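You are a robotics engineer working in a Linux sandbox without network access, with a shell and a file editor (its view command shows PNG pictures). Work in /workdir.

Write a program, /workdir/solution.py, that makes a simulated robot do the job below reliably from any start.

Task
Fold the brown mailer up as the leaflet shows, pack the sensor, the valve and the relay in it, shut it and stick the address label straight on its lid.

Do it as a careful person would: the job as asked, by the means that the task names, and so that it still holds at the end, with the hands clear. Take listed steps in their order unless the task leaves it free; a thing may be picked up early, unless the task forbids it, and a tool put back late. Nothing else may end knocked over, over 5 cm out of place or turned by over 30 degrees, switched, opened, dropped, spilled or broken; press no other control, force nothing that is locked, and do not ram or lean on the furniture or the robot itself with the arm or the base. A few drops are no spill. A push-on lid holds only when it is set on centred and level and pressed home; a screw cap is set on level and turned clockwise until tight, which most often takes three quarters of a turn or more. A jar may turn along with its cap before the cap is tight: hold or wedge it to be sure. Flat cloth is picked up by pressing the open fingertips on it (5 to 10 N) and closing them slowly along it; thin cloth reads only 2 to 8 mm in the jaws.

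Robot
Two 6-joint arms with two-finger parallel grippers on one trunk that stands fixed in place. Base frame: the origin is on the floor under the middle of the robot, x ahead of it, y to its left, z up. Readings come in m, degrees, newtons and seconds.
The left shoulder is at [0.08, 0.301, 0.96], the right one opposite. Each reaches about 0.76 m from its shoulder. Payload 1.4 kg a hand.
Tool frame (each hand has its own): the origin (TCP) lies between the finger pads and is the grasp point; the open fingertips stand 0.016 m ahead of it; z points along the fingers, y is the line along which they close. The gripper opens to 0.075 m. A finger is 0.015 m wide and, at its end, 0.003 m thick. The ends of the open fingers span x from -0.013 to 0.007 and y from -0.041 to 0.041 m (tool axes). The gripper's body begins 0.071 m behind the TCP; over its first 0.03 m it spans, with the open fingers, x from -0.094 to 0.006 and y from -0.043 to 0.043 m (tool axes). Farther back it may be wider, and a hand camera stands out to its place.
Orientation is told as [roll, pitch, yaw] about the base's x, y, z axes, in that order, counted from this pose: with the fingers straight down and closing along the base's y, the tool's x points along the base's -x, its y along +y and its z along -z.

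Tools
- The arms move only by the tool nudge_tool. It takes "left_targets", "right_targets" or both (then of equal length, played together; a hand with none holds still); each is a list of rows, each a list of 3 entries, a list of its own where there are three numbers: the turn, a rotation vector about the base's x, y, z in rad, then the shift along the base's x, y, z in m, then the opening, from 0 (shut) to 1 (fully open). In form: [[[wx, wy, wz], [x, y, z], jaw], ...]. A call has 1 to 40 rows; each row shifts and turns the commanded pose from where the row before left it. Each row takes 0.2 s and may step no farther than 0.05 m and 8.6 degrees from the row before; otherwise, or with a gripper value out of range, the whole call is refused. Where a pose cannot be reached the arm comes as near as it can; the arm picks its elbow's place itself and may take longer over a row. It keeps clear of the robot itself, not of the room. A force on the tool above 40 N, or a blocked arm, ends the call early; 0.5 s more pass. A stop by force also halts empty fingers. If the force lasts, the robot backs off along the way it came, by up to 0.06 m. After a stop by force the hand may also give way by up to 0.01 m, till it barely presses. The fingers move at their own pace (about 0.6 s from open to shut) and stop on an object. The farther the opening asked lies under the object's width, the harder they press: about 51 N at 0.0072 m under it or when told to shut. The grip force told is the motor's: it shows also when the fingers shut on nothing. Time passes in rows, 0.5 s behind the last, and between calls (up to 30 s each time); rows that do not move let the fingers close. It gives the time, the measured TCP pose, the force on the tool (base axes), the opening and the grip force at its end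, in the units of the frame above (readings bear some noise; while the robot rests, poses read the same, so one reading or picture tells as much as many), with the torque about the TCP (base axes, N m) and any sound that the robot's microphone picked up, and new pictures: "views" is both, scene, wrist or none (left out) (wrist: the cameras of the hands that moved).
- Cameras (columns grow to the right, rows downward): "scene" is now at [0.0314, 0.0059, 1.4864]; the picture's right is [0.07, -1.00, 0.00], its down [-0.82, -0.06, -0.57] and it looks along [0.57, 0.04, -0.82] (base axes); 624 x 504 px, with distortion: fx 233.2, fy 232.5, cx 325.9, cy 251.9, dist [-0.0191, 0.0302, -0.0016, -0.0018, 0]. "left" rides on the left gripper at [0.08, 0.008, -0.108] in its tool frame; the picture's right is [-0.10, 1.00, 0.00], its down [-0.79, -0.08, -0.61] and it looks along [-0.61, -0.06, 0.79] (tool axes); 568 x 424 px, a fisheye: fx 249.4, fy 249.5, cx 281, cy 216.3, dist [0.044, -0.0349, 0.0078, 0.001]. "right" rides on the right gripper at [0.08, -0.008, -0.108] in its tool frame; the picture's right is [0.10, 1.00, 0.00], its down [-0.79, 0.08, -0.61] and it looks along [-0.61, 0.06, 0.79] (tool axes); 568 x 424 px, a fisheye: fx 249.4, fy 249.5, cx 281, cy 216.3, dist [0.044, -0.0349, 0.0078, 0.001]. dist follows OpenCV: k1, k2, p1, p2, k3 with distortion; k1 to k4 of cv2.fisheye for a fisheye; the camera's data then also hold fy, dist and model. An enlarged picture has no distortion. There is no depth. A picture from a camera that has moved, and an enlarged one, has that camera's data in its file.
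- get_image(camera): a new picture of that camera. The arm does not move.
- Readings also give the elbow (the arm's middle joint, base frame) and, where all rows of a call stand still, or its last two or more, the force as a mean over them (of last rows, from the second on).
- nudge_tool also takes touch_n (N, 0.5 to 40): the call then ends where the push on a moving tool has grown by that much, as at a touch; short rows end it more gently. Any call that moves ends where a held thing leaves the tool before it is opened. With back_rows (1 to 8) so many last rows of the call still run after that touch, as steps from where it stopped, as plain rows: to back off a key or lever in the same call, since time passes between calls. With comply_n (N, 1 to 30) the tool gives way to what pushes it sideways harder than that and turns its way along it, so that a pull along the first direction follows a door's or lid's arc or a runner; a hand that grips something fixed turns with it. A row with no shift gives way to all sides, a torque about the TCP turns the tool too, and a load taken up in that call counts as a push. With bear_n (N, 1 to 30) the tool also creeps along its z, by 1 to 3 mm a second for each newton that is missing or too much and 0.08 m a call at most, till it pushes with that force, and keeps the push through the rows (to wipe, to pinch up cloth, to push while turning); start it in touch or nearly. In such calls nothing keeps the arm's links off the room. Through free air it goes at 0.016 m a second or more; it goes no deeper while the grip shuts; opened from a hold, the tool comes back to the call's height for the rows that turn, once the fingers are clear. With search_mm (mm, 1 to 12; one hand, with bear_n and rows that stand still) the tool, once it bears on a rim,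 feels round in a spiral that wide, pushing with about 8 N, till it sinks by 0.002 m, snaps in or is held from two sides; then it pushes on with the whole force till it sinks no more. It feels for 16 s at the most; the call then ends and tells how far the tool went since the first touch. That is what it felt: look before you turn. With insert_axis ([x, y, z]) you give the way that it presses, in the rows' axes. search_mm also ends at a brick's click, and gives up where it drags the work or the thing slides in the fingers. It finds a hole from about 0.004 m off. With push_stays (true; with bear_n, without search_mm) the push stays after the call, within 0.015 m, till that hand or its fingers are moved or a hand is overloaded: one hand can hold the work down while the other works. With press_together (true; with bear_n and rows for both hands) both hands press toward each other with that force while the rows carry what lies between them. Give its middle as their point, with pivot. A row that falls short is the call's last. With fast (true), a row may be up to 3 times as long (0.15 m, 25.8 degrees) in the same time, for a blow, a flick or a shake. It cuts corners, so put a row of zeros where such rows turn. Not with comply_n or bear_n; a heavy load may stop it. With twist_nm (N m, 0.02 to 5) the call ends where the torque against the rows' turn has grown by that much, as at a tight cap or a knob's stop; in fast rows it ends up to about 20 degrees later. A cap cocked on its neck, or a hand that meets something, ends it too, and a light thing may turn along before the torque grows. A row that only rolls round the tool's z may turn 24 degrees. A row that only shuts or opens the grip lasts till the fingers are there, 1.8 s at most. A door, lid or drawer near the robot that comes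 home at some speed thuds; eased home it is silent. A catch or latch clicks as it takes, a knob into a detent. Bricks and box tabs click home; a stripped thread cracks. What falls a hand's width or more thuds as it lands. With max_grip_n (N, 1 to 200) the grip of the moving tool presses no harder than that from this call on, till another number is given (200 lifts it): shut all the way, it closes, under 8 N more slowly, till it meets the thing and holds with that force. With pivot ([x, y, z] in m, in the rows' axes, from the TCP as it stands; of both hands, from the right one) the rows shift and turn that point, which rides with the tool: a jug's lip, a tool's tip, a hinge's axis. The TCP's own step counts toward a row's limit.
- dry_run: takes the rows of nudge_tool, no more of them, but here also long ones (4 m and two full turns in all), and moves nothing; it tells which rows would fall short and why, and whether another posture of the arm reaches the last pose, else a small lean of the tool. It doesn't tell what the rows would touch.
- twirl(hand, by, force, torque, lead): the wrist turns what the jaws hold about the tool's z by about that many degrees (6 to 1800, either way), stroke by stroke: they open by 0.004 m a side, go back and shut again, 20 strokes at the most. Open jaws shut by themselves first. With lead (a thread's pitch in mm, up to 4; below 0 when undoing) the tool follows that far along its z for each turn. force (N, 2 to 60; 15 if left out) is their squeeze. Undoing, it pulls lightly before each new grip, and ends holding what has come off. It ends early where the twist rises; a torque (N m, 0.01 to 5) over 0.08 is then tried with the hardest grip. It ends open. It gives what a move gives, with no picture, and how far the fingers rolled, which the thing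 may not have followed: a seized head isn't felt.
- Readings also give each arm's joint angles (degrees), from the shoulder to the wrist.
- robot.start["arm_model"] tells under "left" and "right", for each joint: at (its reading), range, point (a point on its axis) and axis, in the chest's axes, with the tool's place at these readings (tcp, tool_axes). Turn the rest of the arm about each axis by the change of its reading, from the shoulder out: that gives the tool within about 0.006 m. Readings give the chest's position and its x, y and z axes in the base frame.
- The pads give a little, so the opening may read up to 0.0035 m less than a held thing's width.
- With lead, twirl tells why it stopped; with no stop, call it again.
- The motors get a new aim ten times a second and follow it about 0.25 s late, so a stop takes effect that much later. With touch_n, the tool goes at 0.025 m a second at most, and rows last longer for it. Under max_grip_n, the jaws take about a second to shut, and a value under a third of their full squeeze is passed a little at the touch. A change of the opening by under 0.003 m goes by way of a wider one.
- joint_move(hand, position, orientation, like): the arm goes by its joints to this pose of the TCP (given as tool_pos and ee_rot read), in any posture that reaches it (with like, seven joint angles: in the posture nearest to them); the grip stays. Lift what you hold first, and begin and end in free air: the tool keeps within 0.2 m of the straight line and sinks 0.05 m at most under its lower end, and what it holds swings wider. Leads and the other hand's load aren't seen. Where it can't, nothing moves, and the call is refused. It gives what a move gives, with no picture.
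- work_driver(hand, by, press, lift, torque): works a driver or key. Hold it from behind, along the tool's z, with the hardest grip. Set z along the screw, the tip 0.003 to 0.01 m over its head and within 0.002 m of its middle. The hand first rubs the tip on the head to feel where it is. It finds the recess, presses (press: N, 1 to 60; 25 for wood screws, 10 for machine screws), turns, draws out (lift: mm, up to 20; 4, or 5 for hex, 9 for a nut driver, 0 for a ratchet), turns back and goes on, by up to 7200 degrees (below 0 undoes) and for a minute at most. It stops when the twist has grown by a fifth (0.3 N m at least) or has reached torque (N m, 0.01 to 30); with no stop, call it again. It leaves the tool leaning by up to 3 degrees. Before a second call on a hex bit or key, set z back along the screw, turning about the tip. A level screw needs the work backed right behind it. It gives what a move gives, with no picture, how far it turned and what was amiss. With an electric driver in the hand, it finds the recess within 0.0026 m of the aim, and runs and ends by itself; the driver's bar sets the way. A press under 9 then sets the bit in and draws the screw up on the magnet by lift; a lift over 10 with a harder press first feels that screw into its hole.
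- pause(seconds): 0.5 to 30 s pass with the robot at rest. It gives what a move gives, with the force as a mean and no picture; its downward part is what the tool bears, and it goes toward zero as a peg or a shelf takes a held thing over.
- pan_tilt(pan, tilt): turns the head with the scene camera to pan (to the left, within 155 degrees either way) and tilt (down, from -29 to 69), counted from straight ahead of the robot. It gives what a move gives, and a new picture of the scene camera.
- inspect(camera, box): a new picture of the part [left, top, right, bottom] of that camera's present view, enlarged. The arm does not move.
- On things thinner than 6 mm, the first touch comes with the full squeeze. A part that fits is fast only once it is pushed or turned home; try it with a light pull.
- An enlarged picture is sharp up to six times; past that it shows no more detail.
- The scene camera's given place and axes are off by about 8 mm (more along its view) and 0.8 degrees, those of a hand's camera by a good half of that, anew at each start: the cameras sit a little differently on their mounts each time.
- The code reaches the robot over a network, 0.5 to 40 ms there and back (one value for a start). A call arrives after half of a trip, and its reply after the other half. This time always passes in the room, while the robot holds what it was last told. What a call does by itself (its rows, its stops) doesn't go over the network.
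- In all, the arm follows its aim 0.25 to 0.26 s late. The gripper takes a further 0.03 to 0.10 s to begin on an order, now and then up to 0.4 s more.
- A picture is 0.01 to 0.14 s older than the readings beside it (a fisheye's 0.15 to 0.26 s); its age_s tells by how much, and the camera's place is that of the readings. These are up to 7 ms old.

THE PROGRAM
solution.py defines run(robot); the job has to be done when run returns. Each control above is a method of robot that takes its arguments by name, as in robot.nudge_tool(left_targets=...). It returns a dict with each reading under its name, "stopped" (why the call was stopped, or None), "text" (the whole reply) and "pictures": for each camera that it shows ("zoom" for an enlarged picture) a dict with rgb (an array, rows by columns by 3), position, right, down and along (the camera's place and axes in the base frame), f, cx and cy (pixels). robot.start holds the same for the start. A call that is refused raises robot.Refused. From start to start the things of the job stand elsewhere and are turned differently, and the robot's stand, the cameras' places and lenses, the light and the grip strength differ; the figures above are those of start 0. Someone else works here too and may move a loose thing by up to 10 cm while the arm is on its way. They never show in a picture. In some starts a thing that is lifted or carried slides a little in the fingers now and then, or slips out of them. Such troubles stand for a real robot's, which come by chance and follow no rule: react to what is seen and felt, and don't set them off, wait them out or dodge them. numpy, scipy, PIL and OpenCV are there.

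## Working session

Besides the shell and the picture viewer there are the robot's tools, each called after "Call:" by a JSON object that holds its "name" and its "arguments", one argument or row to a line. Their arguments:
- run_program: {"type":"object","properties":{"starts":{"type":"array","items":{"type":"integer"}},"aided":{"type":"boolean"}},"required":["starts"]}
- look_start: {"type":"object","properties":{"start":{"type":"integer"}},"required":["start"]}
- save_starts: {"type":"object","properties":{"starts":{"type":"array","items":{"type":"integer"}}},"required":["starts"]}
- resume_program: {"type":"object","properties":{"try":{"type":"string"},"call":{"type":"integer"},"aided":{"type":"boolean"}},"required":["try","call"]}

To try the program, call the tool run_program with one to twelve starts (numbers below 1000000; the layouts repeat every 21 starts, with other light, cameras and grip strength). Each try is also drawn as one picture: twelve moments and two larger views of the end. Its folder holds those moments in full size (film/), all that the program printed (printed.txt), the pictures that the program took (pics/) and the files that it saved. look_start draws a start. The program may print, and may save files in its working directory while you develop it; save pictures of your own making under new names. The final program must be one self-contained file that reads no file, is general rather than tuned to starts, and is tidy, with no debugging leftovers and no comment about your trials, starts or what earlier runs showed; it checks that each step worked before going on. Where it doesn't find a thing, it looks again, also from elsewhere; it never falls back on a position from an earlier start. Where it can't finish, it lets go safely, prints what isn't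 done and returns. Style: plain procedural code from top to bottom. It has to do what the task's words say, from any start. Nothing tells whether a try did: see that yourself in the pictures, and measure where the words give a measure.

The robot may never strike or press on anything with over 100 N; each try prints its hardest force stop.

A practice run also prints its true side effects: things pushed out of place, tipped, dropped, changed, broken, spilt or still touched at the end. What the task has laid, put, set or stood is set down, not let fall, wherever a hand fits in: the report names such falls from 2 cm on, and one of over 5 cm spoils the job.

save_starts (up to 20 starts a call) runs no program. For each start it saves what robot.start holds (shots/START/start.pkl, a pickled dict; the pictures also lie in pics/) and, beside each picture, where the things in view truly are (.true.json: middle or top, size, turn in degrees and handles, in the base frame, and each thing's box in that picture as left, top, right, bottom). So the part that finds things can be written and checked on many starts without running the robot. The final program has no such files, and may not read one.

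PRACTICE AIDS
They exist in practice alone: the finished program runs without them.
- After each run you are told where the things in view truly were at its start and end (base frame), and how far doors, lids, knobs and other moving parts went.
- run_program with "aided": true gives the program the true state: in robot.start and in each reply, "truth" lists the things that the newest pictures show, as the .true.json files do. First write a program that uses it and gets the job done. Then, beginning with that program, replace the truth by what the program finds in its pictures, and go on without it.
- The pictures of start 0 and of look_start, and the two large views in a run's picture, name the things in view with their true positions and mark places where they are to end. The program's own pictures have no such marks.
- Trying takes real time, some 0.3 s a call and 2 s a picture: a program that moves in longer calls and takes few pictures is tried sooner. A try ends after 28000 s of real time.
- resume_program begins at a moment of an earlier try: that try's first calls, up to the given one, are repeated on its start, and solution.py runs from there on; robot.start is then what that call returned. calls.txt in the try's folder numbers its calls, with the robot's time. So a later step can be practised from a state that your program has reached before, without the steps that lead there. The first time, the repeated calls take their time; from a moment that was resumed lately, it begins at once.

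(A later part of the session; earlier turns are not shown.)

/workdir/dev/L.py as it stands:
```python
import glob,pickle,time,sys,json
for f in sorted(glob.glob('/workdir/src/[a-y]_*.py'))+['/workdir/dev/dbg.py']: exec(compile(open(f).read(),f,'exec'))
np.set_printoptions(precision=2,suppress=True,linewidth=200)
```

Call:
{"name": "run_program", "arguments": {
  "starts": [0,1,3,4,5,8,9,10],
  "aided": true
}}

```text
start 0: the program ran to its end; ended at 96 s after 55 calls; force stops 0; side effects: parcel back is still touched; parcel left back ear is still touched; picture: runs/058_start0/film.png
truly, at the start (base frame, m): brown mailer middle [0.409, 0.076, 0.741], turned -54.0 degrees; sensor middle [0.376, 0.499, 0.748], turned 24.0 degrees; brown mailer inside top [0.413, 0.078, 0.743], turned -54.0 degrees; valve middle [0.571, 0.357, 0.749], turned 37.0 degrees; relay middle [0.295, 0.419, 0.75], turned 100.0 degrees; address label middle [0.511, -0.193, 0.815], turned -111.0 degrees; brown mailer left inner wall middle [0.293, 0.235, 0.741], turned to 0.0 degrees (shut 90.0, open 0.0); brown mailer left wall top middle [0.314, 0.207, 0.741], turned to 0.0 degrees (shut 90.0, open 0.0); brown mailer left back ear middle [0.413, 0.223, 0.741], turned to 0.0 degrees (shut 90.0, open 0.0); brown mailer left outer wall middle [0.335, 0.178, 0.741], turned to -0.0 degrees (shut 90.0, open 0.0); brown mailer left lid wing middle [0.493, 0.269, 0.741], turned to 0.0 degrees (shut 90.0, open 0.0); brown mailer left front ear middle [0.268, 0.116, 0.741], turned to -0.0 degrees (shut 90.0, open 0.0); label feeder middle [0.546, -0.206, 0.777], turned -111.0 degrees; brown mailer back wall middle [0.483, 0.13, 0.741], turned to -0.0 degrees (shut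 90.0, open 0.0); brown mailer lid middle [0.556, 0.183, 0.741], turned to -0.0 degrees (shut 90.0, open 0.0); brown mailer front wall middle [0.336, 0.022, 0.741], turned to 0.0 degrees (shut 90.0, open 0.0)
truly, at the end (base frame, m): brown mailer middle [0.38, 0.071, 0.742], turned -91.0 degrees; brown mailer inside top [0.384, 0.071, 0.743], turned -91.0 degrees; valve middle [0.571, 0.357, 0.749], turned 37.0 degrees; address label middle [0.511, -0.193, 0.815], turned -111.0 degrees; brown mailer left back ear middle [0.471, 0.186, 0.742], turned to 0.1 degrees (shut 90.0, open 0.0); brown mailer back wall middle [0.472, 0.07, 0.741], turned to 0.0 degrees (shut 90.0, open 0.0); brown mailer right back ear middle [0.469, -0.046, 0.742], turned to 0.1 degrees (shut 90.0, open 0.0); brown mailer left outer wall middle [0.381, 0.197, 0.742], turned to 0.0 degrees (shut 90.0, open 0.0); brown mailer left lid wing middle [0.563, 0.175, 0.742], turned to 0.1 degrees (shut 90.0, open 0.0); brown mailer left wall top middle [0.382, 0.233, 0.742], turned to 0.0 degrees (shut 90.0, open 0.0); brown mailer lid middle [0.561, 0.069, 0.741], turned to 0.0 degrees (shut 90.0, open 0.0); brown mailer right outer wall middle [0.379, -0.055, 0.742], turned to 0.0 degrees (shut 90.0, open 0.0); brown mailer right lid wing middle [0.561, -0.037, 0.742], turned to 0.1 degrees (shut 90.0, open 0.0); brown mailer left inner wall middle [0.382, 0.268, 0.742], turned to 0.0 degrees (shut 90.0, open 0.0); brown mailer right wall top middle [0.378, -0.091, 0.742], turned to 0.0 degrees (shut 90.0, open 0.0); brown mailer front wall middle [0.289, 0.072, 0.742], turned to 0.0 degrees (shut 90.0, open 0.0)
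truly, parts that move: brown mailer left inner wall turns from 90 (shut) to 0 (open) degrees: 0 at the start, 0 to 0 on the way, 0 at the end; brown mailer left wall top turns from 90 (shut) to 0 (open) degrees: 0 at the start, 0 to 0 on the way, 0 at the end; brown mailer left back ear turns from 90 (shut) to 0 (open) degrees: 0 at the start, 0 to 0.1 on the way, 0.1 at the end; brown mailer left outer wall turns from 90 (shut) to 0 (open) degrees: -0 at the start, -0 to -0 on the way, 0 at the end; brown mailer left lid wing turns from 90 (shut) to 0 (open) degrees: 0 at the start, 0 to 0.1 on the way, 0.1 at the end; brown mailer left front ear turns from 90 (shut) to 0 (open) degrees: -0 at the start, -0 to 0.1 on the way, 0.1 at the end; brown mailer back wall turns from 90 (shut) to 0 (open) degrees: -0 at the start, -0 to -0 on the way, 0 at the end; brown mailer lid turns from 90 (shut) to 0 (open) degrees: -0 at the start, -0 to -0 on the way, 0 at the end
FAILED in first_ear Failed('a move ended short: out of reach, approached as far as the arm can: row 1 (row 1: the arm would meet the other arm; short by 0.014 m and 1.0 degrees)') call 55

start 1: the program ran to its end; ended at 369 s after 188 calls; force stops 0; side effects: parcel back is still touched; parcel flap is still touched; picture: runs/058_start1/film.png
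truly, at the start (base frame, m): brown mailer middle [0.411, 0.009, 0.741], turned -79.0 degrees; sensor middle [0.532, 0.277, 0.748], turned 169.0 degrees; brown mailer inside top [0.415, 0.01, 0.743], turned -79.0 degrees; valve middle [0.412, 0.402, 0.749], turned -170.0 degrees; relay middle [0.496, 0.401, 0.75], turned -95.0 degrees; address label middle [0.513, -0.358, 0.815], turned -112.0 degrees; brown mailer left inner wall middle [0.375, 0.203, 0.741], turned to 0.0 degrees (shut 90.0, open 0.0); brown mailer left wall top middle [0.381, 0.168, 0.741], turned to 0.0 degrees (shut 90.0, open 0.0); brown mailer left outer wall middle [0.388, 0.133, 0.741], turned to -0.0 degrees (shut 90.0, open 0.0); brown mailer left front ear middle [0.301, 0.107, 0.741], turned to -0.0 degrees (shut 90.0, open 0.0); brown mailer left back ear middle [0.478, 0.14, 0.741], turned to 0.0 degrees (shut 90.0, open 0.0); label feeder middle [0.548, -0.372, 0.777], turned -112.0 degrees; brown mailer left lid wing middle [0.57, 0.147, 0.741], turned to 0.0 degrees (shut 90.0, open 0.0); brown mailer front wall middle [0.321, -0.008, 0.741], turned to 0.0 degrees (shut 90.0, open 0.0); brown mailer right inner wall middle [0.447, -0.185, 0.741], turned to 0.0 degrees (shut 90.0, open 0.0); brown mailer back wall middle [0.501, 0.026, 0.741], turned to -0.0 degrees (shut 90.0, open 0.0)
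truly, at the end (base frame, m): brown mailer middle [0.382, -0.004, 0.75], turned -96.0 degrees; sensor middle [0.532, 0.277, 0.748], turned 169.0 degrees; brown mailer inside top [0.386, -0.004, 0.751], turned -96.0 degrees; valve middle [0.412, 0.402, 0.749], turned -170.0 degrees; relay middle [0.496, 0.401, 0.75], turned -95.0 degrees; address label middle [0.513, -0.358, 0.815], turned -112.0 degrees; brown mailer left wall top middle [0.4, 0.085, 0.815], turned to 76.8 degrees (shut 90.0, open 0.0); brown mailer left back ear middle [0.432, 0.082, 0.779], turned to 89.8 degrees (shut 90.0, open 0.0); brown mailer left inner wall middle [0.395, 0.082, 0.784], turned to 102.4 degrees (shut 90.0, open 0.0); brown mailer left outer wall middle [0.396, 0.089, 0.782], turned to 89.7 degrees (shut 90.0, open 0.0); brown mailer back wall middle [0.449, -0.011, 0.773], turned to 82.9 degrees (shut 90.0, open 0.0); brown mailer left lid wing middle [0.478, 0.093, 0.861], turned to 0.3 degrees (shut 90.0, open 0.0); brown mailer left front ear middle [0.36, 0.089, 0.789], turned to 89.5 degrees (shut 90.0, open 0.0); brown mailer lid middle [0.468, -0.012, 0.861], turned to 4.8 degrees (shut 90.0, open 0.0); brown mailer front wall middle [0.325, 0.002, 0.791], turned to 84.4 degrees (shut 90.0, open 0.0); brown mailer right back ear middle [0.414, -0.098, 0.779], turned to 87.8 degrees (shut 90.0, open 0.0)
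truly, parts that move: brown mailer left inner wall turns from 90 (shut) to 0 (open) degrees: 0 at the start, 0 to 104.4 on the way, 102.4 at the end; brown mailer left wall top turns from 90 (shut) to 0 (open) degrees: 0 at the start, 0 to 91.2 on the way, 76.8 at the end; brown mailer left outer wall turns from 90 (shut) to 0 (open) degrees: -0 at the start, -0 to 90.5 on the way, 89.7 at the end; brown mailer left front ear turns from 90 (shut) to 0 (open) degrees: -0 at the start, -49.4 to 172 on the way, 89.5 at the end; brown mailer left back ear turns from 90 (shut) to 0 (open) degrees: 0 at the start, 0 to 172 on the way, 89.8 at the end; brown mailer left lid wing turns from 90 (shut) to 0 (open) degrees: 0 at the start, 0 to 0.3 on the way, 0.3 at the end; brown mailer front wall turns from 90 (shut) to 0 (open) degrees: 0 at the start, 0 to 154.1 on the way, 84.4 at the end; brown mailer right inner wall turns from 90 (shut) to 0 (open) degrees: 0 at the start, 0 to 0 on the way, -0 at the end
FAILED in first_side Failed('a move ended short: stopped in row 12 (left hand): the arm was blocked (forearm on something outside); the commanded pose is now the measured one') call 188

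start 3: the program ran to its end; ended at 208 s after 111 calls; force stops 0; side effects: parcel back is still touched; parcel left back ear is still touched; picture: runs/058_start3/film.png
truly, at the start (base frame, m): brown mailer middle [0.54, -0.035, 0.742], turned 41.0 degrees; sensor middle [0.515, 0.316, 0.748], turned 94.0 degrees; brown mailer inside top [0.537, -0.032, 0.743], turned 41.0 degrees; valve middle [0.604, 0.206, 0.749], turned 36.0 degrees; relay middle [0.438, 0.277, 0.75], turned 106.0 degrees; address label middle [0.356, -0.446, 0.815], turned -78.0 degrees; brown mailer left inner wall middle [0.39, -0.163, 0.742], turned to 0.0 degrees (shut 90.0, open 0.0); brown mailer left back ear middle [0.393, -0.042, 0.742], turned to -0.0 degrees (shut 90.0, open 0.0); brown mailer left wall top middle [0.417, -0.14, 0.741], turned to 0.0 degrees (shut 90.0, open 0.0); brown mailer left outer wall middle [0.444, -0.117, 0.742], turned to -0.0 degrees (shut 90.0, open 0.0); brown mailer left lid wing middle [0.341, 0.034, 0.742], turned to 0.1 degrees (shut 90.0, open 0.0); brown mailer left front ear middle [0.51, -0.179, 0.742], turned to -0.0 degrees (shut 90.0, open 0.0); brown mailer back wall middle [0.48, 0.034, 0.742], turned to -0.0 degrees (shut 90.0, open 0.0); brown mailer lid middle [0.422, 0.103, 0.742], turned to 0.0 degrees (shut 90.0, open 0.0); brown mailer tuck flap middle [0.366, 0.168, 0.742], turned to 0.0 degrees (shut 90.0, open 0.0); brown mailer front wall middle [0.599, -0.105, 0.742], turned to 0.0 degrees (shut 90.0, open 0.0)
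truly, at the end (base frame, m): brown mailer middle [0.396, -0.002, 0.742], turned -88.0 degrees; sensor middle [0.515, 0.316, 0.748], turned 94.0 degrees; brown mailer inside top [0.4, -0.001, 0.743], turned -88.0 degrees; valve middle [0.596, 0.368, 0.749], turned -1.0 degrees; relay middle [0.441, 0.365, 0.75], turned 1.0 degrees; address label middle [0.356, -0.446, 0.815], turned -78.0 degrees; brown mailer left back ear middle [0.482, 0.118, 0.743], turned to 4.2 degrees (shut 90.0, open 0.0); brown mailer back wall middle [0.487, 0.002, 0.741], turned to 0.0 degrees (shut 90.0, open 0.0); brown mailer right back ear middle [0.49, -0.115, 0.742], turned to 0.4 degrees (shut 90.0, open 0.0); brown mailer left outer wall middle [0.391, 0.124, 0.742], turned to 0.0 degrees (shut 90.0, open 0.0); brown mailer left lid wing middle [0.574, 0.111, 0.742], turned to 0.3 degrees (shut 90.0, open 0.0); brown mailer left wall top middle [0.39, 0.16, 0.742], turned to 0.1 degrees (shut 90.0, open 0.0); brown mailer right outer wall middle [0.4, -0.128, 0.742], turned to 0.0 degrees (shut 90.0, open 0.0); brown mailer lid middle [0.577, 0.005, 0.742], turned to 0.1 degrees (shut 90.0, open 0.0); brown mailer left inner wall middle [0.389, 0.195, 0.742], turned to 0.1 degrees (shut 90.0, open 0.0); brown mailer right lid wing middle [0.581, -0.101, 0.742], turned to 0.4 degrees (shut 90.0, open 0.0)
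truly, parts that move: brown mailer left inner wall turns from 90 (shut) to 0 (open) degrees: 0 at the start, 0 to 0.1 on the way, 0.1 at the end; brown mailer left back ear turns from 90 (shut) to 0 (open) degrees: -0 at the start, -0 to 4.2 on the way, 4.2 at the end; brown mailer left wall top turns from 90 (shut) to 0 (open) degrees: 0 at the start, 0 to 0.1 on the way, 0.1 at the end; brown mailer left outer wall turns from 90 (shut) to 0 (open) degrees: -0 at the start, -0 to 0.1 on the way, 0 at the end; brown mailer left lid wing turns from 90 (shut) to 0 (open) degrees: 0.1 at the start, 0.1 to 0.3 on the way, 0.3 at the end; brown mailer left front ear turns from 90 (shut) to 0 (open) degrees: -0 at the start, -0 to 0.3 on the way, 0.3 at the end; brown mailer back wall turns from 90 (shut) to 0 (open) degrees: -0 at the start, -0.1 to -0 on the way, 0 at the end; brown mailer lid turns from 90 (shut) to 0 (open) degrees: 0 at the start, 0 to 0.1 on the way, 0.1 at the end
FAILED in first_ear Failed('a move ended short: out of reach, approached as far as the arm can: row 2 (row 2: the arm would meet the other arm; short by 0.003 m and 0.0 degrees)') call 111

start 4: the program ran to its end; ended at 165 s after 105 calls; force stops 0; side effects: parcel back is still touched; parcel left back ear is still touched; picture: runs/058_start4/film.png
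truly, at the start (base frame, m): brown mailer middle [0.434, -0.101, 0.741], turned -83.0 degrees; sensor middle [0.366, 0.317, 0.748], turned -36.0 degrees; brown mailer inside top [0.437, -0.1, 0.743], turned -83.0 degrees; valve middle [0.311, 0.195, 0.749], turned -79.0 degrees; relay middle [0.608, 0.121, 0.75], turned 1.0 degrees; address label middle [0.576, -0.438, 0.815], turned -63.0 degrees; brown mailer front wall middle [0.343, -0.112, 0.741], turned to 0.0 degrees (shut 90.0, open 0.0); brown mailer right front ear middle [0.359, -0.227, 0.741], turned to -0.0 degrees (shut 90.0, open 0.0); brown mailer left front ear middle [0.329, 0.003, 0.741], turned to -0.0 degrees (shut 90.0, open 0.0); brown mailer right outer wall middle [0.449, -0.226, 0.741], turned to -0.0 degrees (shut 90.0, open 0.0); brown mailer right wall top middle [0.454, -0.261, 0.741], turned to 0.0 degrees (shut 90.0, open 0.0); brown mailer right inner wall middle [0.458, -0.296, 0.741], turned to 0.0 degrees (shut 90.0, open 0.0); brown mailer left outer wall middle [0.418, 0.024, 0.741], turned to -0.0 degrees (shut 90.0, open 0.0); brown mailer back wall middle [0.524, -0.089, 0.741], turned to -0.0 degrees (shut 90.0, open 0.0); brown mailer left wall top middle [0.413, 0.06, 0.741], turned to 0.0 degrees (shut 90.0, open 0.0); brown mailer right back ear middle [0.538, -0.205, 0.741], turned to 0.0 degrees (shut 90.0, open 0.0)
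truly, at the end (base frame, m): brown mailer middle [0.391, -0.002, 0.742], turned -89.0 degrees; sensor middle [0.441, 0.352, 0.748], turned 1.0 degrees; brown mailer inside top [0.395, -0.002, 0.743], turned -89.0 degrees; valve middle [0.519, 0.314, 0.749], turned 0.0 degrees; relay middle [0.609, 0.35, 0.75], turned -2.0 degrees; address label middle [0.576, -0.438, 0.815], turned -63.0 degrees; brown mailer left back ear middle [0.479, 0.114, 0.753], turned to 24.7 degrees (shut 90.0, open 0.0); brown mailer back wall middle [0.483, 0.0, 0.741], turned to 0.0 degrees (shut 90.0, open 0.0); brown mailer right back ear middle [0.484, -0.116, 0.742], turned to 0.1 degrees (shut 90.0, open 0.0); brown mailer left outer wall middle [0.389, 0.124, 0.742], turned to 0.0 degrees (shut 90.0, open 0.0); brown mailer left lid wing middle [0.571, 0.108, 0.742], turned to 0.0 degrees (shut 90.0, open 0.0); brown mailer left wall top middle [0.388, 0.16, 0.742], turned to 0.3 degrees (shut 90.0, open 0.0); brown mailer lid middle [0.573, 0.002, 0.741], turned to 0.0 degrees (shut 90.0, open 0.0); brown mailer right outer wall middle [0.394, -0.128, 0.742], turned to 0.0 degrees (shut 90.0, open 0.0); brown mailer right lid wing middle [0.575, -0.104, 0.742], turned to 0.1 degrees (shut 90.0, open 0.0); brown mailer left inner wall middle [0.387, 0.195, 0.742], turned to 0.1 degrees (shut 90.0, open 0.0)
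truly, parts that move: brown mailer front wall turns from 90 (shut) to 0 (open) degrees: 0 at the start, 0 to 0 on the way, 0 at the end; brown mailer right front ear turns from 90 (shut) to 0 (open) degrees: -0 at the start, -0 to 0.1 on the way, 0.1 at the end; brown mailer left front ear turns from 90 (shut) to 0 (open) degrees: -0 at the start, -0 to -0 on the way, 0 at the end; brown mailer right outer wall turns from 90 (shut) to 0 (open) degrees: -0 at the start, -0 to -0 on the way, 0 at the end; brown mailer right wall top turns from 90 (shut) to 0 (open) degrees: 0 at the start, 0 to 0.1 on the way, 0.1 at the end; brown mailer right inner wall turns from 90 (shut) to 0 (open) degrees: 0 at the start, 0 to 0 on the way, 0 at the end; brown mailer left outer wall turns from 90 (shut) to 0 (open) degrees: -0 at the start, -0 to -0 on the way, 0 at the end; brown mailer back wall turns from 90 (shut) to 0 (open) degrees: -0 at the start, -0 to -0 on the way, 0 at the end
FAILED in first_ear Failed('a move ended short: out of reach, approached as far as the arm can: row 1 (row 1: the arm would meet the other arm; short by 0.004 m and 0.0 degrees)') call 105

start 5: the program ran to its end; ended at 141 s after 85 calls; force stops 0; side effects: parcel back is still touched; parcel left back ear is still touched; picture: runs/058_start5/film.png
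truly, at the start (base frame, m): brown mailer middle [0.375, -0.156, 0.741], turned -58.0 degrees; sensor middle [0.358, 0.171, 0.748], turned 119.0 degrees; brown mailer inside top [0.378, -0.154, 0.743], turned -58.0 degrees; valve middle [0.507, 0.277, 0.749], turned -22.0 degrees; relay middle [0.504, 0.167, 0.75], turned 134.0 degrees; address label middle [0.546, -0.409, 0.815], turned -54.0 degrees; brown mailer front wall middle [0.297, -0.204, 0.741], turned to 0.0 degrees (shut 90.0, open 0.0); brown mailer right front ear middle [0.36, -0.302, 0.741], turned to -0.0 degrees (shut 90.0, open 0.0); brown mailer right outer wall middle [0.441, -0.263, 0.741], turned to -0.0 degrees (shut 90.0, open 0.0); brown mailer left front ear middle [0.237, -0.105, 0.741], turned to -0.0 degrees (shut 90.0, open 0.0); brown mailer back wall middle [0.452, -0.107, 0.741], turned to -0.0 degrees (shut 90.0, open 0.0); brown mailer left outer wall middle [0.308, -0.049, 0.741], turned to -0.0 degrees (shut 90.0, open 0.0); brown mailer right wall top middle [0.46, -0.293, 0.741], turned to 0.0 degrees (shut 90.0, open 0.0); brown mailer right back ear middle [0.513, -0.207, 0.741], turned to 0.0 degrees (shut 90.0, open 0.0); brown mailer left wall top middle [0.289, -0.019, 0.741], turned to 0.0 degrees (shut 90.0, open 0.0); brown mailer right inner wall middle [0.479, -0.323, 0.741], turned to 0.0 degrees (shut 90.0, open 0.0)
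truly, at the end (base frame, m): brown mailer middle [0.378, -0.042, 0.742], turned -90.0 degrees; sensor middle [0.414, 0.319, 0.748], turned -179.0 degrees; brown mailer inside top [0.382, -0.042, 0.743], turned -90.0 degrees; valve middle [0.507, 0.277, 0.749], turned -22.0 degrees; relay middle [0.604, 0.319, 0.75], turned -179.0 degrees; address label middle [0.546, -0.409, 0.815], turned -54.0 degrees; brown mailer left back ear middle [0.468, 0.074, 0.742], turned to 1.8 degrees (shut 90.0, open 0.0); brown mailer back wall middle [0.469, -0.042, 0.741], turned to 0.0 degrees (shut 90.0, open 0.0); brown mailer right back ear middle [0.467, -0.158, 0.742], turned to 0.1 degrees (shut 90.0, open 0.0); brown mailer left outer wall middle [0.378, 0.084, 0.742], turned to 0.0 degrees (shut 90.0, open 0.0); brown mailer left lid wing middle [0.56, 0.064, 0.742], turned to 0.1 degrees (shut 90.0, open 0.0); brown mailer left wall top middle [0.378, 0.12, 0.742], turned to 0.2 degrees (shut 90.0, open 0.0); brown mailer right outer wall middle [0.377, -0.168, 0.742], turned to 0.0 degrees (shut 90.0, open 0.0); brown mailer lid middle [0.559, -0.042, 0.741], turned to 0.0 degrees (shut 90.0, open 0.0); brown mailer left inner wall middle [0.378, 0.155, 0.742], turned to 0.1 degrees (shut 90.0, open 0.0); brown mailer right lid wing middle [0.559, -0.149, 0.742], turned to 0.0 degrees (shut 90.0, open 0.0)
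truly, parts that move: brown mailer front wall turns from 90 (shut) to 0 (open) degrees: 0 at the start, 0 to 0.1 on the way, 0.1 at the end; brown mailer right front ear turns from 90 (shut) to 0 (open) degrees: -0 at the start, -0 to 0.1 on the way, 0.1 at the end; brown mailer right outer wall turns from 90 (shut) to 0 (open) degrees: -0 at the start, -0 to -0 on the way, 0 at the end; brown mailer left front ear turns from 90 (shut) to 0 (open) degrees: -0 at the start, -0 to -0 on the way, 0 at the end; brown mailer back wall turns from 90 (shut) to 0 (open) degrees: -0 at the start, -0 to -0 on the way, 0 at the end; brown mailer left outer wall turns from 90 (shut) to 0 (open) degrees: -0 at the start, -0 to -0 on the way, 0 at the end; brown mailer right wall top turns from 90 (shut) to 0 (open) degrees: 0 at the start, 0 to 0.1 on the way, 0.1 at the end; brown mailer right back ear turns from 90 (shut) to 0 (open) degrees: 0 at the start, 0 to 0.1 on the way, 0.1 at the end
FAILED in first_ear Failed('a move ended short: out of reach, approached as far as the arm can: row 1 (row 1: the arm would meet the other arm; short by 0.004 m and 0.0 degrees)') call 85

start 8: the program ran to its end; ended at 815 s after 431 calls; force stops 0; side effects: none; picture: runs/058_start8/film.png
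truly, at the start (base frame, m): brown mailer middle [0.453, -0.067, 0.741], turned -68.0 degrees; sensor middle [0.482, 0.248, 0.748], turned 136.0 degrees; brown mailer inside top [0.457, -0.065, 0.743], turned -68.0 degrees; valve middle [0.578, 0.277, 0.749], turned -152.0 degrees; relay middle [0.592, 0.194, 0.75], turned 34.0 degrees; address label middle [0.413, -0.461, 0.815], turned -59.0 degrees; brown mailer front wall middle [0.369, -0.101, 0.741], turned to 0.0 degrees (shut 90.0, open 0.0); brown mailer left front ear middle [0.326, 0.007, 0.741], turned to -0.0 degrees (shut 90.0, open 0.0); brown mailer right front ear middle [0.414, -0.208, 0.741], turned to -0.0 degrees (shut 90.0, open 0.0); brown mailer left outer wall middle [0.406, 0.05, 0.741], turned to -0.0 degrees (shut 90.0, open 0.0); brown mailer right outer wall middle [0.501, -0.183, 0.741], turned to -0.0 degrees (shut 90.0, open 0.0); brown mailer left wall top middle [0.392, 0.083, 0.741], turned to 0.0 degrees (shut 90.0, open 0.0); brown mailer right wall top middle [0.514, -0.217, 0.741], turned to 0.0 degrees (shut 90.0, open 0.0); brown mailer left inner wall middle [0.379, 0.116, 0.741], turned to 0.0 degrees (shut 90.0, open 0.0); brown mailer back wall middle [0.538, -0.032, 0.741], turned to -0.0 degrees (shut 90.0, open 0.0); brown mailer right inner wall middle [0.528, -0.249, 0.741], turned to 0.0 degrees (shut 90.0, open 0.0)
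truly, at the end (base frame, m): brown mailer middle [0.422, 0.036, 0.741], turned -93.0 degrees; sensor middle [0.418, 0.024, 0.751], turned 180.0 degrees; brown mailer inside top [0.426, 0.035, 0.743], turned -93.0 degrees; valve middle [0.425, 0.069, 0.752], turned 174.0 degrees; relay middle [0.437, -0.017, 0.753], turned -12.0 degrees; address label middle [0.413, -0.461, 0.815], turned -59.0 degrees; label feeder middle [0.445, -0.442, 0.777], turned -59.0 degrees; brown mailer left wall top middle [0.428, 0.181, 0.784], turned to 52.8 degrees (shut 90.0, open 0.0); brown mailer left inner wall middle [0.427, 0.152, 0.802], turned to 63.2 degrees (shut 90.0, open 0.0); brown mailer left front ear middle [0.39, 0.132, 0.775], turned to 79.4 degrees (shut 90.0, open 0.0); brown mailer left outer wall middle [0.427, 0.155, 0.761], turned to 37.2 degrees (shut 90.0, open 0.0); brown mailer right inner wall middle [0.415, -0.106, 0.797], turned to 62.7 degrees (shut 90.0, open 0.0); brown mailer right wall top middle [0.415, -0.12, 0.767], turned to 37.7 degrees (shut 90.0, open 0.0); brown mailer right outer wall middle [0.416, -0.088, 0.753], turned to 20.1 degrees (shut 90.0, open 0.0); brown mailer right front ear middle [0.382, -0.057, 0.775], turned to 80.5 degrees (shut 90.0, open 0.0); brown mailer left back ear middle [0.494, 0.121, 0.781], turned to 94.1 degrees (shut 90.0, open 0.0)
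truly, parts that move: brown mailer front wall turns from 90 (shut) to 0 (open) degrees: 0 at the start, -0.1 to 161.3 on the way, 85.4 at the end; brown mailer left front ear turns from 90 (shut) to 0 (open) degrees: -0 at the start, -73 to 172 on the way, 79.4 at the end; brown mailer right front ear turns from 90 (shut) to 0 (open) degrees: -0 at the start, -73 to 172 on the way, 80.5 at the end; brown mailer left outer wall turns from 90 (shut) to 0 (open) degrees: -0 at the start, -0 to 90.4 on the way, 37.2 at the end; brown mailer right outer wall turns from 90 (shut) to 0 (open) degrees: -0 at the start, -0 to 90.4 on the way, 20.1 at the end; brown mailer left wall top turns from 90 (shut) to 0 (open) degrees: 0 at the start, 0 to 96.1 on the way, 52.8 at the end; brown mailer right wall top turns from 90 (shut) to 0 (open) degrees: 0 at the start, 0 to 75.4 on the way, 37.7 at the end; brown mailer left inner wall turns from 90 (shut) to 0 (open) degrees: 0 at the start, 0 to 109.3 on the way, 63.2 at the end

start 9: the program ran to its end; ended at 583 s after 304 calls; force stops 1, the hardest at 46 N; side effects: cabinet drawer5 is still touched; picture: runs/058_start9/film.png
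truly, at the start (base frame, m): brown mailer middle [0.371, -0.023, 0.741], turned -95.0 degrees; sensor middle [0.407, 0.294, 0.748], turned -88.0 degrees; brown mailer inside top [0.375, -0.024, 0.743], turned -95.0 degrees; valve middle [0.479, 0.212, 0.749], turned -100.0 degrees; relay middle [0.33, 0.267, 0.75], turned 9.0 degrees; address label middle [0.569, -0.414, 0.815], turned -105.0 degrees; brown mailer right front ear middle [0.271, -0.131, 0.741], turned to -0.0 degrees (shut 90.0, open 0.0); brown mailer right outer wall middle [0.36, -0.149, 0.741], turned to -0.0 degrees (shut 90.0, open 0.0); brown mailer left inner wall middle [0.389, 0.173, 0.741], turned to 0.0 degrees (shut 90.0, open 0.0); brown mailer right wall top middle [0.357, -0.185, 0.741], turned to 0.0 degrees (shut 90.0, open 0.0); brown mailer front wall middle [0.28, -0.015, 0.741], turned to 0.0 degrees (shut 90.0, open 0.0); brown mailer left wall top middle [0.386, 0.138, 0.741], turned to 0.0 degrees (shut 90.0, open 0.0); brown mailer right inner wall middle [0.353, -0.22, 0.741], turned to 0.0 degrees (shut 90.0, open 0.0); brown mailer right back ear middle [0.451, -0.147, 0.741], turned to 0.0 degrees (shut 90.0, open 0.0); brown mailer left outer wall middle [0.383, 0.102, 0.741], turned to -0.0 degrees (shut 90.0, open 0.0); brown mailer back wall middle [0.463, -0.032, 0.741], turned to -0.0 degrees (shut 90.0, open 0.0)
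truly, at the end (base frame, m): brown mailer middle [0.401, -0.013, 0.741], turned -95.0 degrees; sensor middle [0.418, -0.02, 0.751], turned -3.0 degrees; brown mailer inside top [0.405, -0.014, 0.743], turned -95.0 degrees; valve middle [0.418, 0.015, 0.759], turned -4.0 degrees; relay middle [0.528, 0.23, 0.75], turned 2.0 degrees; address label middle [0.569, -0.414, 0.815], turned -105.0 degrees; top tool cabinet drawer middle [0.594, 0.8, 0.852], slid to -0.0 (shut 0.0, open 0.375); second tool cabinet drawer middle [0.594, 0.8, 0.726], slid to 0.0 (shut 0.0, open 0.375); brown mailer left lid wing middle [0.482, 0.086, 0.864], turned to 0.3 degrees (shut 90.0, open 0.0)
truly, parts that move: brown mailer right front ear turns from 90 (shut) to 0 (open) degrees: -0 at the start, -66 to 172 on the way, 89.5 at the end; brown mailer right outer wall turns from 90 (shut) to 0 (open) degrees: -0 at the start, -0 to 90.5 on the way, 89.6 at the end; brown mailer left inner wall turns from 90 (shut) to 0 (open) degrees: 0 at the start, 0 to 103.4 on the way, 92.6 at the end; brown mailer right wall top turns from 90 (shut) to 0 (open) degrees: 0 at the start, 0 to 90.4 on the way, 88 at the end; brown mailer front wall turns from 90 (shut) to 0 (open) degrees: 0 at the start, 0 to 158.8 on the way, 91.1 at the end; brown mailer left wall top turns from 90 (shut) to 0 (open) degrees: 0 at the start, 0 to 98.4 on the way, 86.7 at the end; brown mailer right inner wall turns from 90 (shut) to 0 (open) degrees: 0 at the start, 0 to 101.5 on the way, 91.3 at the end; brown mailer right back ear turns from 90 (shut) to 0 (open) degrees: 0 at the start, 0 to 172 on the way, 89.5 at the end
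FAILED in packing Failed('a move ended short: stopped in row 14 (left hand): the force on the tool passed its limit at 46 N (the readings are from after the stop); the commanded pose is now the measured one') call 304

start 10: the program ran to its end; ended at 184 s after 100 calls; force stops 0; side effects: parcel back is still touched; parcel left back ear is still touched; picture: runs/058_start10/film.png
truly, at the start (base frame, m): brown mailer middle [0.495, 0.05, 0.741], turned 144.0 degrees; sensor middle [0.477, 0.463, 0.748], turned -39.0 degrees; brown mailer inside top [0.493, 0.046, 0.743], turned 144.0 degrees; valve middle [0.413, 0.331, 0.749], turned 20.0 degrees; relay middle [0.593, 0.321, 0.75], turned 124.0 degrees; address label middle [0.558, -0.38, 0.815], turned -82.0 degrees; brown mailer right lid wing middle [0.302, -0.036, 0.741], turned to -0.0 degrees (shut 90.0, open 0.0); brown mailer right back ear middle [0.348, 0.045, 0.741], turned to -0.0 degrees (shut 90.0, open 0.0); brown mailer lid middle [0.389, -0.098, 0.741], turned to -0.0 degrees (shut 90.0, open 0.0); brown mailer tuck flap middle [0.338, -0.167, 0.741], turned to -0.0 degrees (shut 90.0, open 0.0); brown mailer back wall middle [0.441, -0.025, 0.741], turned to -0.0 degrees (shut 90.0, open 0.0); brown mailer right outer wall middle [0.393, 0.123, 0.741], turned to -0.0 degrees (shut 90.0, open 0.0); brown mailer right wall top middle [0.364, 0.144, 0.741], turned to -0.0 degrees (shut 90.0, open 0.0); brown mailer right inner wall middle [0.335, 0.165, 0.741], turned to -0.0 degrees (shut 90.0, open 0.0); brown mailer left lid wing middle [0.474, -0.16, 0.741], turned to 0.0 degrees (shut 90.0, open 0.0); brown mailer left back ear middle [0.536, -0.092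, 0.741], turned to 0.0 degrees (shut 90.0, open 0.0)
truly, at the end (base frame, m): brown mailer middle [0.439, 0.0, 0.742], turned -89.0 degrees; sensor middle [0.477, 0.463, 0.748], turned -39.0 degrees; brown mailer inside top [0.443, 0.0, 0.743], turned -89.0 degrees; valve middle [0.496, 0.34, 0.749], turned 1.0 degrees; relay middle [0.593, 0.321, 0.75], turned 124.0 degrees; brown mailer left back ear middle [0.526, 0.119, 0.742], turned to 0.3 degrees (shut 90.0, open 0.0); brown mailer back wall middle [0.531, 0.002, 0.741], turned to 0.0 degrees (shut 90.0, open 0.0); brown mailer right back ear middle [0.532, -0.114, 0.741], turned to 0.1 degrees (shut 90.0, open 0.0); brown mailer left outer wall middle [0.436, 0.126, 0.742], turned to 0.0 degrees (shut 90.0, open 0.0); brown mailer left lid wing middle [0.618, 0.111, 0.742], turned to 0.3 degrees (shut 90.0, open 0.0); brown mailer left wall top middle [0.435, 0.162, 0.742], turned to 0.0 degrees (shut 90.0, open 0.0); brown mailer lid middle [0.621, 0.005, 0.742], turned to 0.1 degrees (shut 90.0, open 0.0); brown mailer right outer wall middle [0.442, -0.126, 0.742], turned to 0.0 degrees (shut 90.0, open 0.0); brown mailer left inner wall middle [0.434, 0.197, 0.742], turned to -0.0 degrees (shut 90.0, open 0.0); brown mailer right lid wing middle [0.624, -0.101, 0.742], turned to 0.4 degrees (shut 90.0, open 0.0); brown mailer right wall top middle [0.443, -0.162, 0.742], turned to 0.0 degrees (shut 90.0, open 0.0)
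truly, parts that move: brown mailer right lid wing turns from 90 (shut) to 0 (open) degrees: -0 at the start, -0 to 0.4 on the way, 0.4 at the end; brown mailer right back ear turns from 90 (shut) to 0 (open) degrees: -0 at the start, -0 to 0.3 on the way, 0.1 at the end; brown mailer lid turns from 90 (shut) to 0 (open) degrees: -0 at the start, -0 to 0.1 on the way, 0.1 at the end; brown mailer tuck flap turns from 90 (shut) to 0 (open) degrees: -0 at the start, -0 to -0 on the way, 0 at the end; brown mailer back wall turns from 90 (shut) to 0 (open) degrees: -0 at the start, -0.1 to -0 on the way, 0 at the end; brown mailer right outer wall turns from 90 (shut) to 0 (open) degrees: -0 at the start, -0 to 0.1 on the way, 0 at the end; brown mailer right wall top turns from 90 (shut) to 0 (open) degrees: -0 at the start, -0 to -0 on the way, 0 at the end; brown mailer right inner wall turns from 90 (shut) to 0 (open) degrees: -0 at the start, -0 to -0 on the way, 0 at the end
FAILED in first_ear Failed('a move ended short: out of reach, approached as far as the arm can: row 1 (row 1: the arm would meet the other arm; short by 0.008 m and 1.0 degrees)') call 100
```

```bash
cd /workdir; for n in 0 3 4 5 10; do echo "== $n"; grep -v '^  File\|^    \|Traceback' runs/058_start$n/dbg.txt | tail -9 | cut -c1-230; done; ls runs/058_start0 | head -30
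```

```text
== 0
 [413.   80.  -90. ]] |  box[ 8. -7.  1.] y-1 t0
[39] look None [ 2.8  5.8  3.7 -0.  -0.  -0.   0.   0.  -0. ] 0.98 |  box[13.  5.  1.] y3 t0
[45] look None [-1.2  3.2 -0.3  0.  -0.  -0.   0.   0.  -0. ] 0.99 |  box[9. 2. 1.] y-1 t0
CHECKPOINT place_blank call 45 t 80.5
[48] look left [-0.6 -1.9  0.2  0.5 -0.1  0.2 -0.  -0.1  0.3] 0.95 |  box[10. -1.  1.] y-1 t0
[53] in [ 2.9  0.6 -0.1] |  box[11.  1.  2.] y-1 t0
  ! 55 ['left hand out of reach, approached as far as the arm can: row 1 (row 1: the arm would meet the other arm; short by 0.014 m and 1.0 degrees)']
<run_path>.Failed: a move ended short: out of reach, approached as far as the arm can: row 1 (row 1: the arm would meet the other arm; short by 0.014 m and 1.0 degrees)

== 3
[87] look None [21.  11.7 10.7 -0.   0.   0.   0.  -0.   0. ] 0.95 |  box[22. 14.  2.] y10 t0
[93] look None [14.4 20.3  9.2 -0.   0.   0.   0.  -0.   0. ] 0.93 |  box[14. 22.  2.] y9 t0
[99] look None [ 1.6 -0.7  1.9 -0.   0.   0.   0.  -0.   0. ] 0.95 |  box[2. 1. 1.] y2 t0
CHECKPOINT place_blank call 99 t 191.1
[102] look left [ 0.5 -1.1 -0.   0.3  0.1  0.2  0.  -0.3  0.2] 0.95 |  box[0. 2. 1.] y0 t0
[107] in [ 3.1 -2.   0.5] |  box[-0.  3.  2.] y0 t0
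  ! 111 ['left hand out of reach, approached as far as the arm can: row 2 (row 2: the arm would meet the other arm; short by 0.003 m and 0.0 degrees)']
<run_path>.Failed: a move ended short: out of reach, approached as far as the arm can: row 2 (row 2: the arm would meet the other arm; short by 0.003 m and 0.0 degrees)

== 4
[80] part sensor 0.61 438 354 0 |  box[ 1. -5.  1.] y-0 t0
[86] look None [16.   7.4  3.  -0.   0.   0.  -0.   0.  -0. ] 0.98 |  box[17.  3.  2.] y3 t0
[92] look None [ 0.4  0.7  1.4 -0.   0.   0.  -0.   0.  -0. ] 0.99 |  box[ 2. -4.  2.] y1 t0
CHECKPOINT place_blank call 92 t 146.8
[95] look left [-2.4 -2.   0.5  0.5 -0.6  2.3 -0.3 -0.1  0.5] 0.9 |  box[ 1. -5.  2.] y-0 t0
[100] in [ 1.9 -1.1 -1. ] |  box[ 4. -3.  2.] y-1 t0
  ! 105 ['left hand out of reach, approached as far as the arm can: row 1 (row 1: the arm would meet the other arm; short by 0.004 m and 0.0 degrees)']
<run_path>.Failed: a move ended short: out of reach, approached as far as the arm can: row 1 (row 1: the arm would meet the other arm; short by 0.004 m and 0.0 degrees)

== 5
[63] part sensor 0.66 423 320 183 |  box[1. 1. 1.] y0 t0
[69] look None [ 9.   9.2  3.1 -0.   0.   0.   0.  -0.   0. ] 0.98 |  box[10. 10.  1.] y3 t0
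[75] look None [11.3 -0.6 -0.6 -0.   0.   0.   0.   0.  -0. ] 0.99 |  box[12. -0.  2.] y-0 t0
CHECKPOINT place_blank call 75 t 125.8
[78] look left [ 0.5 -1.   0.1  0.3  0.1  0.4 -0.3 -0.3  0. ] 0.94 |  box[1. 1. 2.] y1 t0
[81] in [ 4.  -2.6  0.7] |  box[0. 2. 2.] y0 t0
  ! 85 ['left hand out of reach, approached as far as the arm can: row 1 (row 1: the arm would meet the other arm; short by 0.004 m and 0.0 degrees)']
<run_path>.Failed: a move ended short: out of reach, approached as far as the arm can: row 1 (row 1: the arm would meet the other arm; short by 0.004 m and 0.0 degrees)

== 10
[78] look None [-11.6   3.8 -10.1   0.    0.    0.    0.    0.   -0. ] 0.97 |  box[-13.   5.   2.] y-9 t0
[84] look None [-7.3  3.8 -4.4  0.  -0.  -0.   0.   0.  -0. ] 0.97 |  box[-8.  6.  1.] y-4 t0
[90] look None [ 0.6  1.3  0.8 -0.  -0.  -0.   0.  -0.   0. ] 0.97 |  box[-0.  3.  1.] y1 t0
CHECKPOINT place_blank call 90 t 168.9
[93] look left [-0.9 -1.5  0.1  0.4 -0.2  0.9  0.1 -0.3  0.4] 0.94 |  box[-1.  2.  1.] y0 t0
[98] in [ 3.7 -2.1  0.4] |  box[0. 3. 2.] y0 t0
  ! 100 ['left hand out of reach, approached as far as the arm can: row 1 (row 1: the arm would meet the other arm; short by 0.008 m and 1.0 degrees)']
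<run_path>.Failed: a move ended short: out of reach, approached as far as the arm can: row 1 (row 1: the arm would meet the other arm; short by 0.008 m and 1.0 degrees)

calls.txt
ck_place_blank.n
ck_place_blank.txt
ck_survey.n
ck_survey.txt
dbg.txt
film
film.png
log.pkl
o032.jpg
o032.pkl
o039.jpg
o039.pkl
o045.jpg
o045.pkl
o048.jpg
o048.pkl
pics
printed.txt
solution.py
```

```bash
cd /workdir; cat scratch/lg.py; cat dev/sur.py | grep -n "GUARD\|BODY\|def " | head -50
```

```text
exec(open('/workdir/dev/L.py').read())
def load(run):
    L=[]
    with open(f'/workdir/runs/{run}/log.pkl','rb') as f:
        while True:
            try: L.append(pickle.load(f))
            except EOFError: break
    return L
def state(run,ck):
    S.update(pickle.loads(zlib.decompress(base64.b64decode(open(f'/workdir/runs/{run}/ck_{ck}.txt').read()))))
def pics(run):
    out=[]
    for n,r in load(run):
        for k,p in r.get('pictures',{}).items():
            p=dict(p); p['rgb']=cv2.imdecode(p['rgb'],1); p['truth']={t['name']:t for t in r.get('truth') or []}; p['key']=k; out.append(p)
    return out
def bright(im,q=93): return np.clip(im*(225/np.percentile(im,q)),0,255).astype('u1')
8:def rect(x0,x1,y0,y1): return [(x0,y0),(x1,y0),(x1,y1),(x0,y1)]
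9:def panels():
24:def fmt(a): return ' '.join('%.6g'%x for x in np.ravel(a))
25:def quat(R): return fmt(np.roll(Rot.from_matrix(R).as_quat(),1))
26:def cyl(a,b,r,n=10):
29:def box(x0,x1,y0,y1,z0,z1): return np.array([(x,y,z) for x in(x0,x1) for y in(y0,y1) for z in(z0,z1)],float)
30:def sec(z,x0,x1,y0,y1): return [(x,y,z) for x in(x0,x1) for y in(y0,y1)]
35:    def __init__(s,pose=(0.37,0,-90),k=0.0075,mu_t=0.47,mu_f=1.0,mu_c=0.35,offs=None,angles={},q0=None,dens=0.5,parts=(),imp=100):
37:        def geom(V,col,extra='',name=None):
40:        def arm(h):
57:        def pan(name):
82:    def save(s): return copy.deepcopy((s.d.qpos.copy(),s.d.qvel.copy(),s.m.qpos_spring.copy(),s.amax,s.cmd,s.jaw,s.jt,s.qt,s.latched,s.d.time))
83:    def load(s,st):
85:    def tick(s,n,goal=None):
109:    def film(s,dt): s.fdt=dt; s.fnext=s.d.time; s.frames=[]
110:    def snap(s,tag=''): s.frames.append((s.d.geom_xpos.copy(),s.d.geom_xmat.copy(),'%.1f %s'%(s.d.time,tag)))
111:    def q(s,h): return np.degrees(s.d.qpos[s.qa[h]:s.qa[h]+6])+s.off-s.offs[h]
112:    def force(s,h):
114:    def read(s,stopped=None):
122:    def nudge_tool(s,left_targets=None,right_targets=None,**kw):
137:    def guard(s):
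151:                    if x<0.008 and x!=0: s.warn('GUARD '+m.geom(a).name.split('#')[0]+'/'+m.geom(b).name.split('#')[0],8-1000*x)
155:                if k.any() and P[k,0].min()<s.bodyx: s.warn('BODY '+m.geom(g).name.split('#')[0],1000*(s.bodyx-P[k,0].min()))
157:    def warn(s,k,v):
159:    def pause(s,seconds): s.tick(int(min(seconds,2)*50)); return s.read()
160:    def inspect(s,**kw): return s.read()
162:    def draw(s,fr,az,el,c,sc,W=400,H=330):
176:    def sheet(s,views=((0,35),),c=(0.37,0,0.83),sc=850,cols=4,n=12,out='/workdir/scratch/m.png',**kw):
180:def contacts(s,thr=0.4):
```

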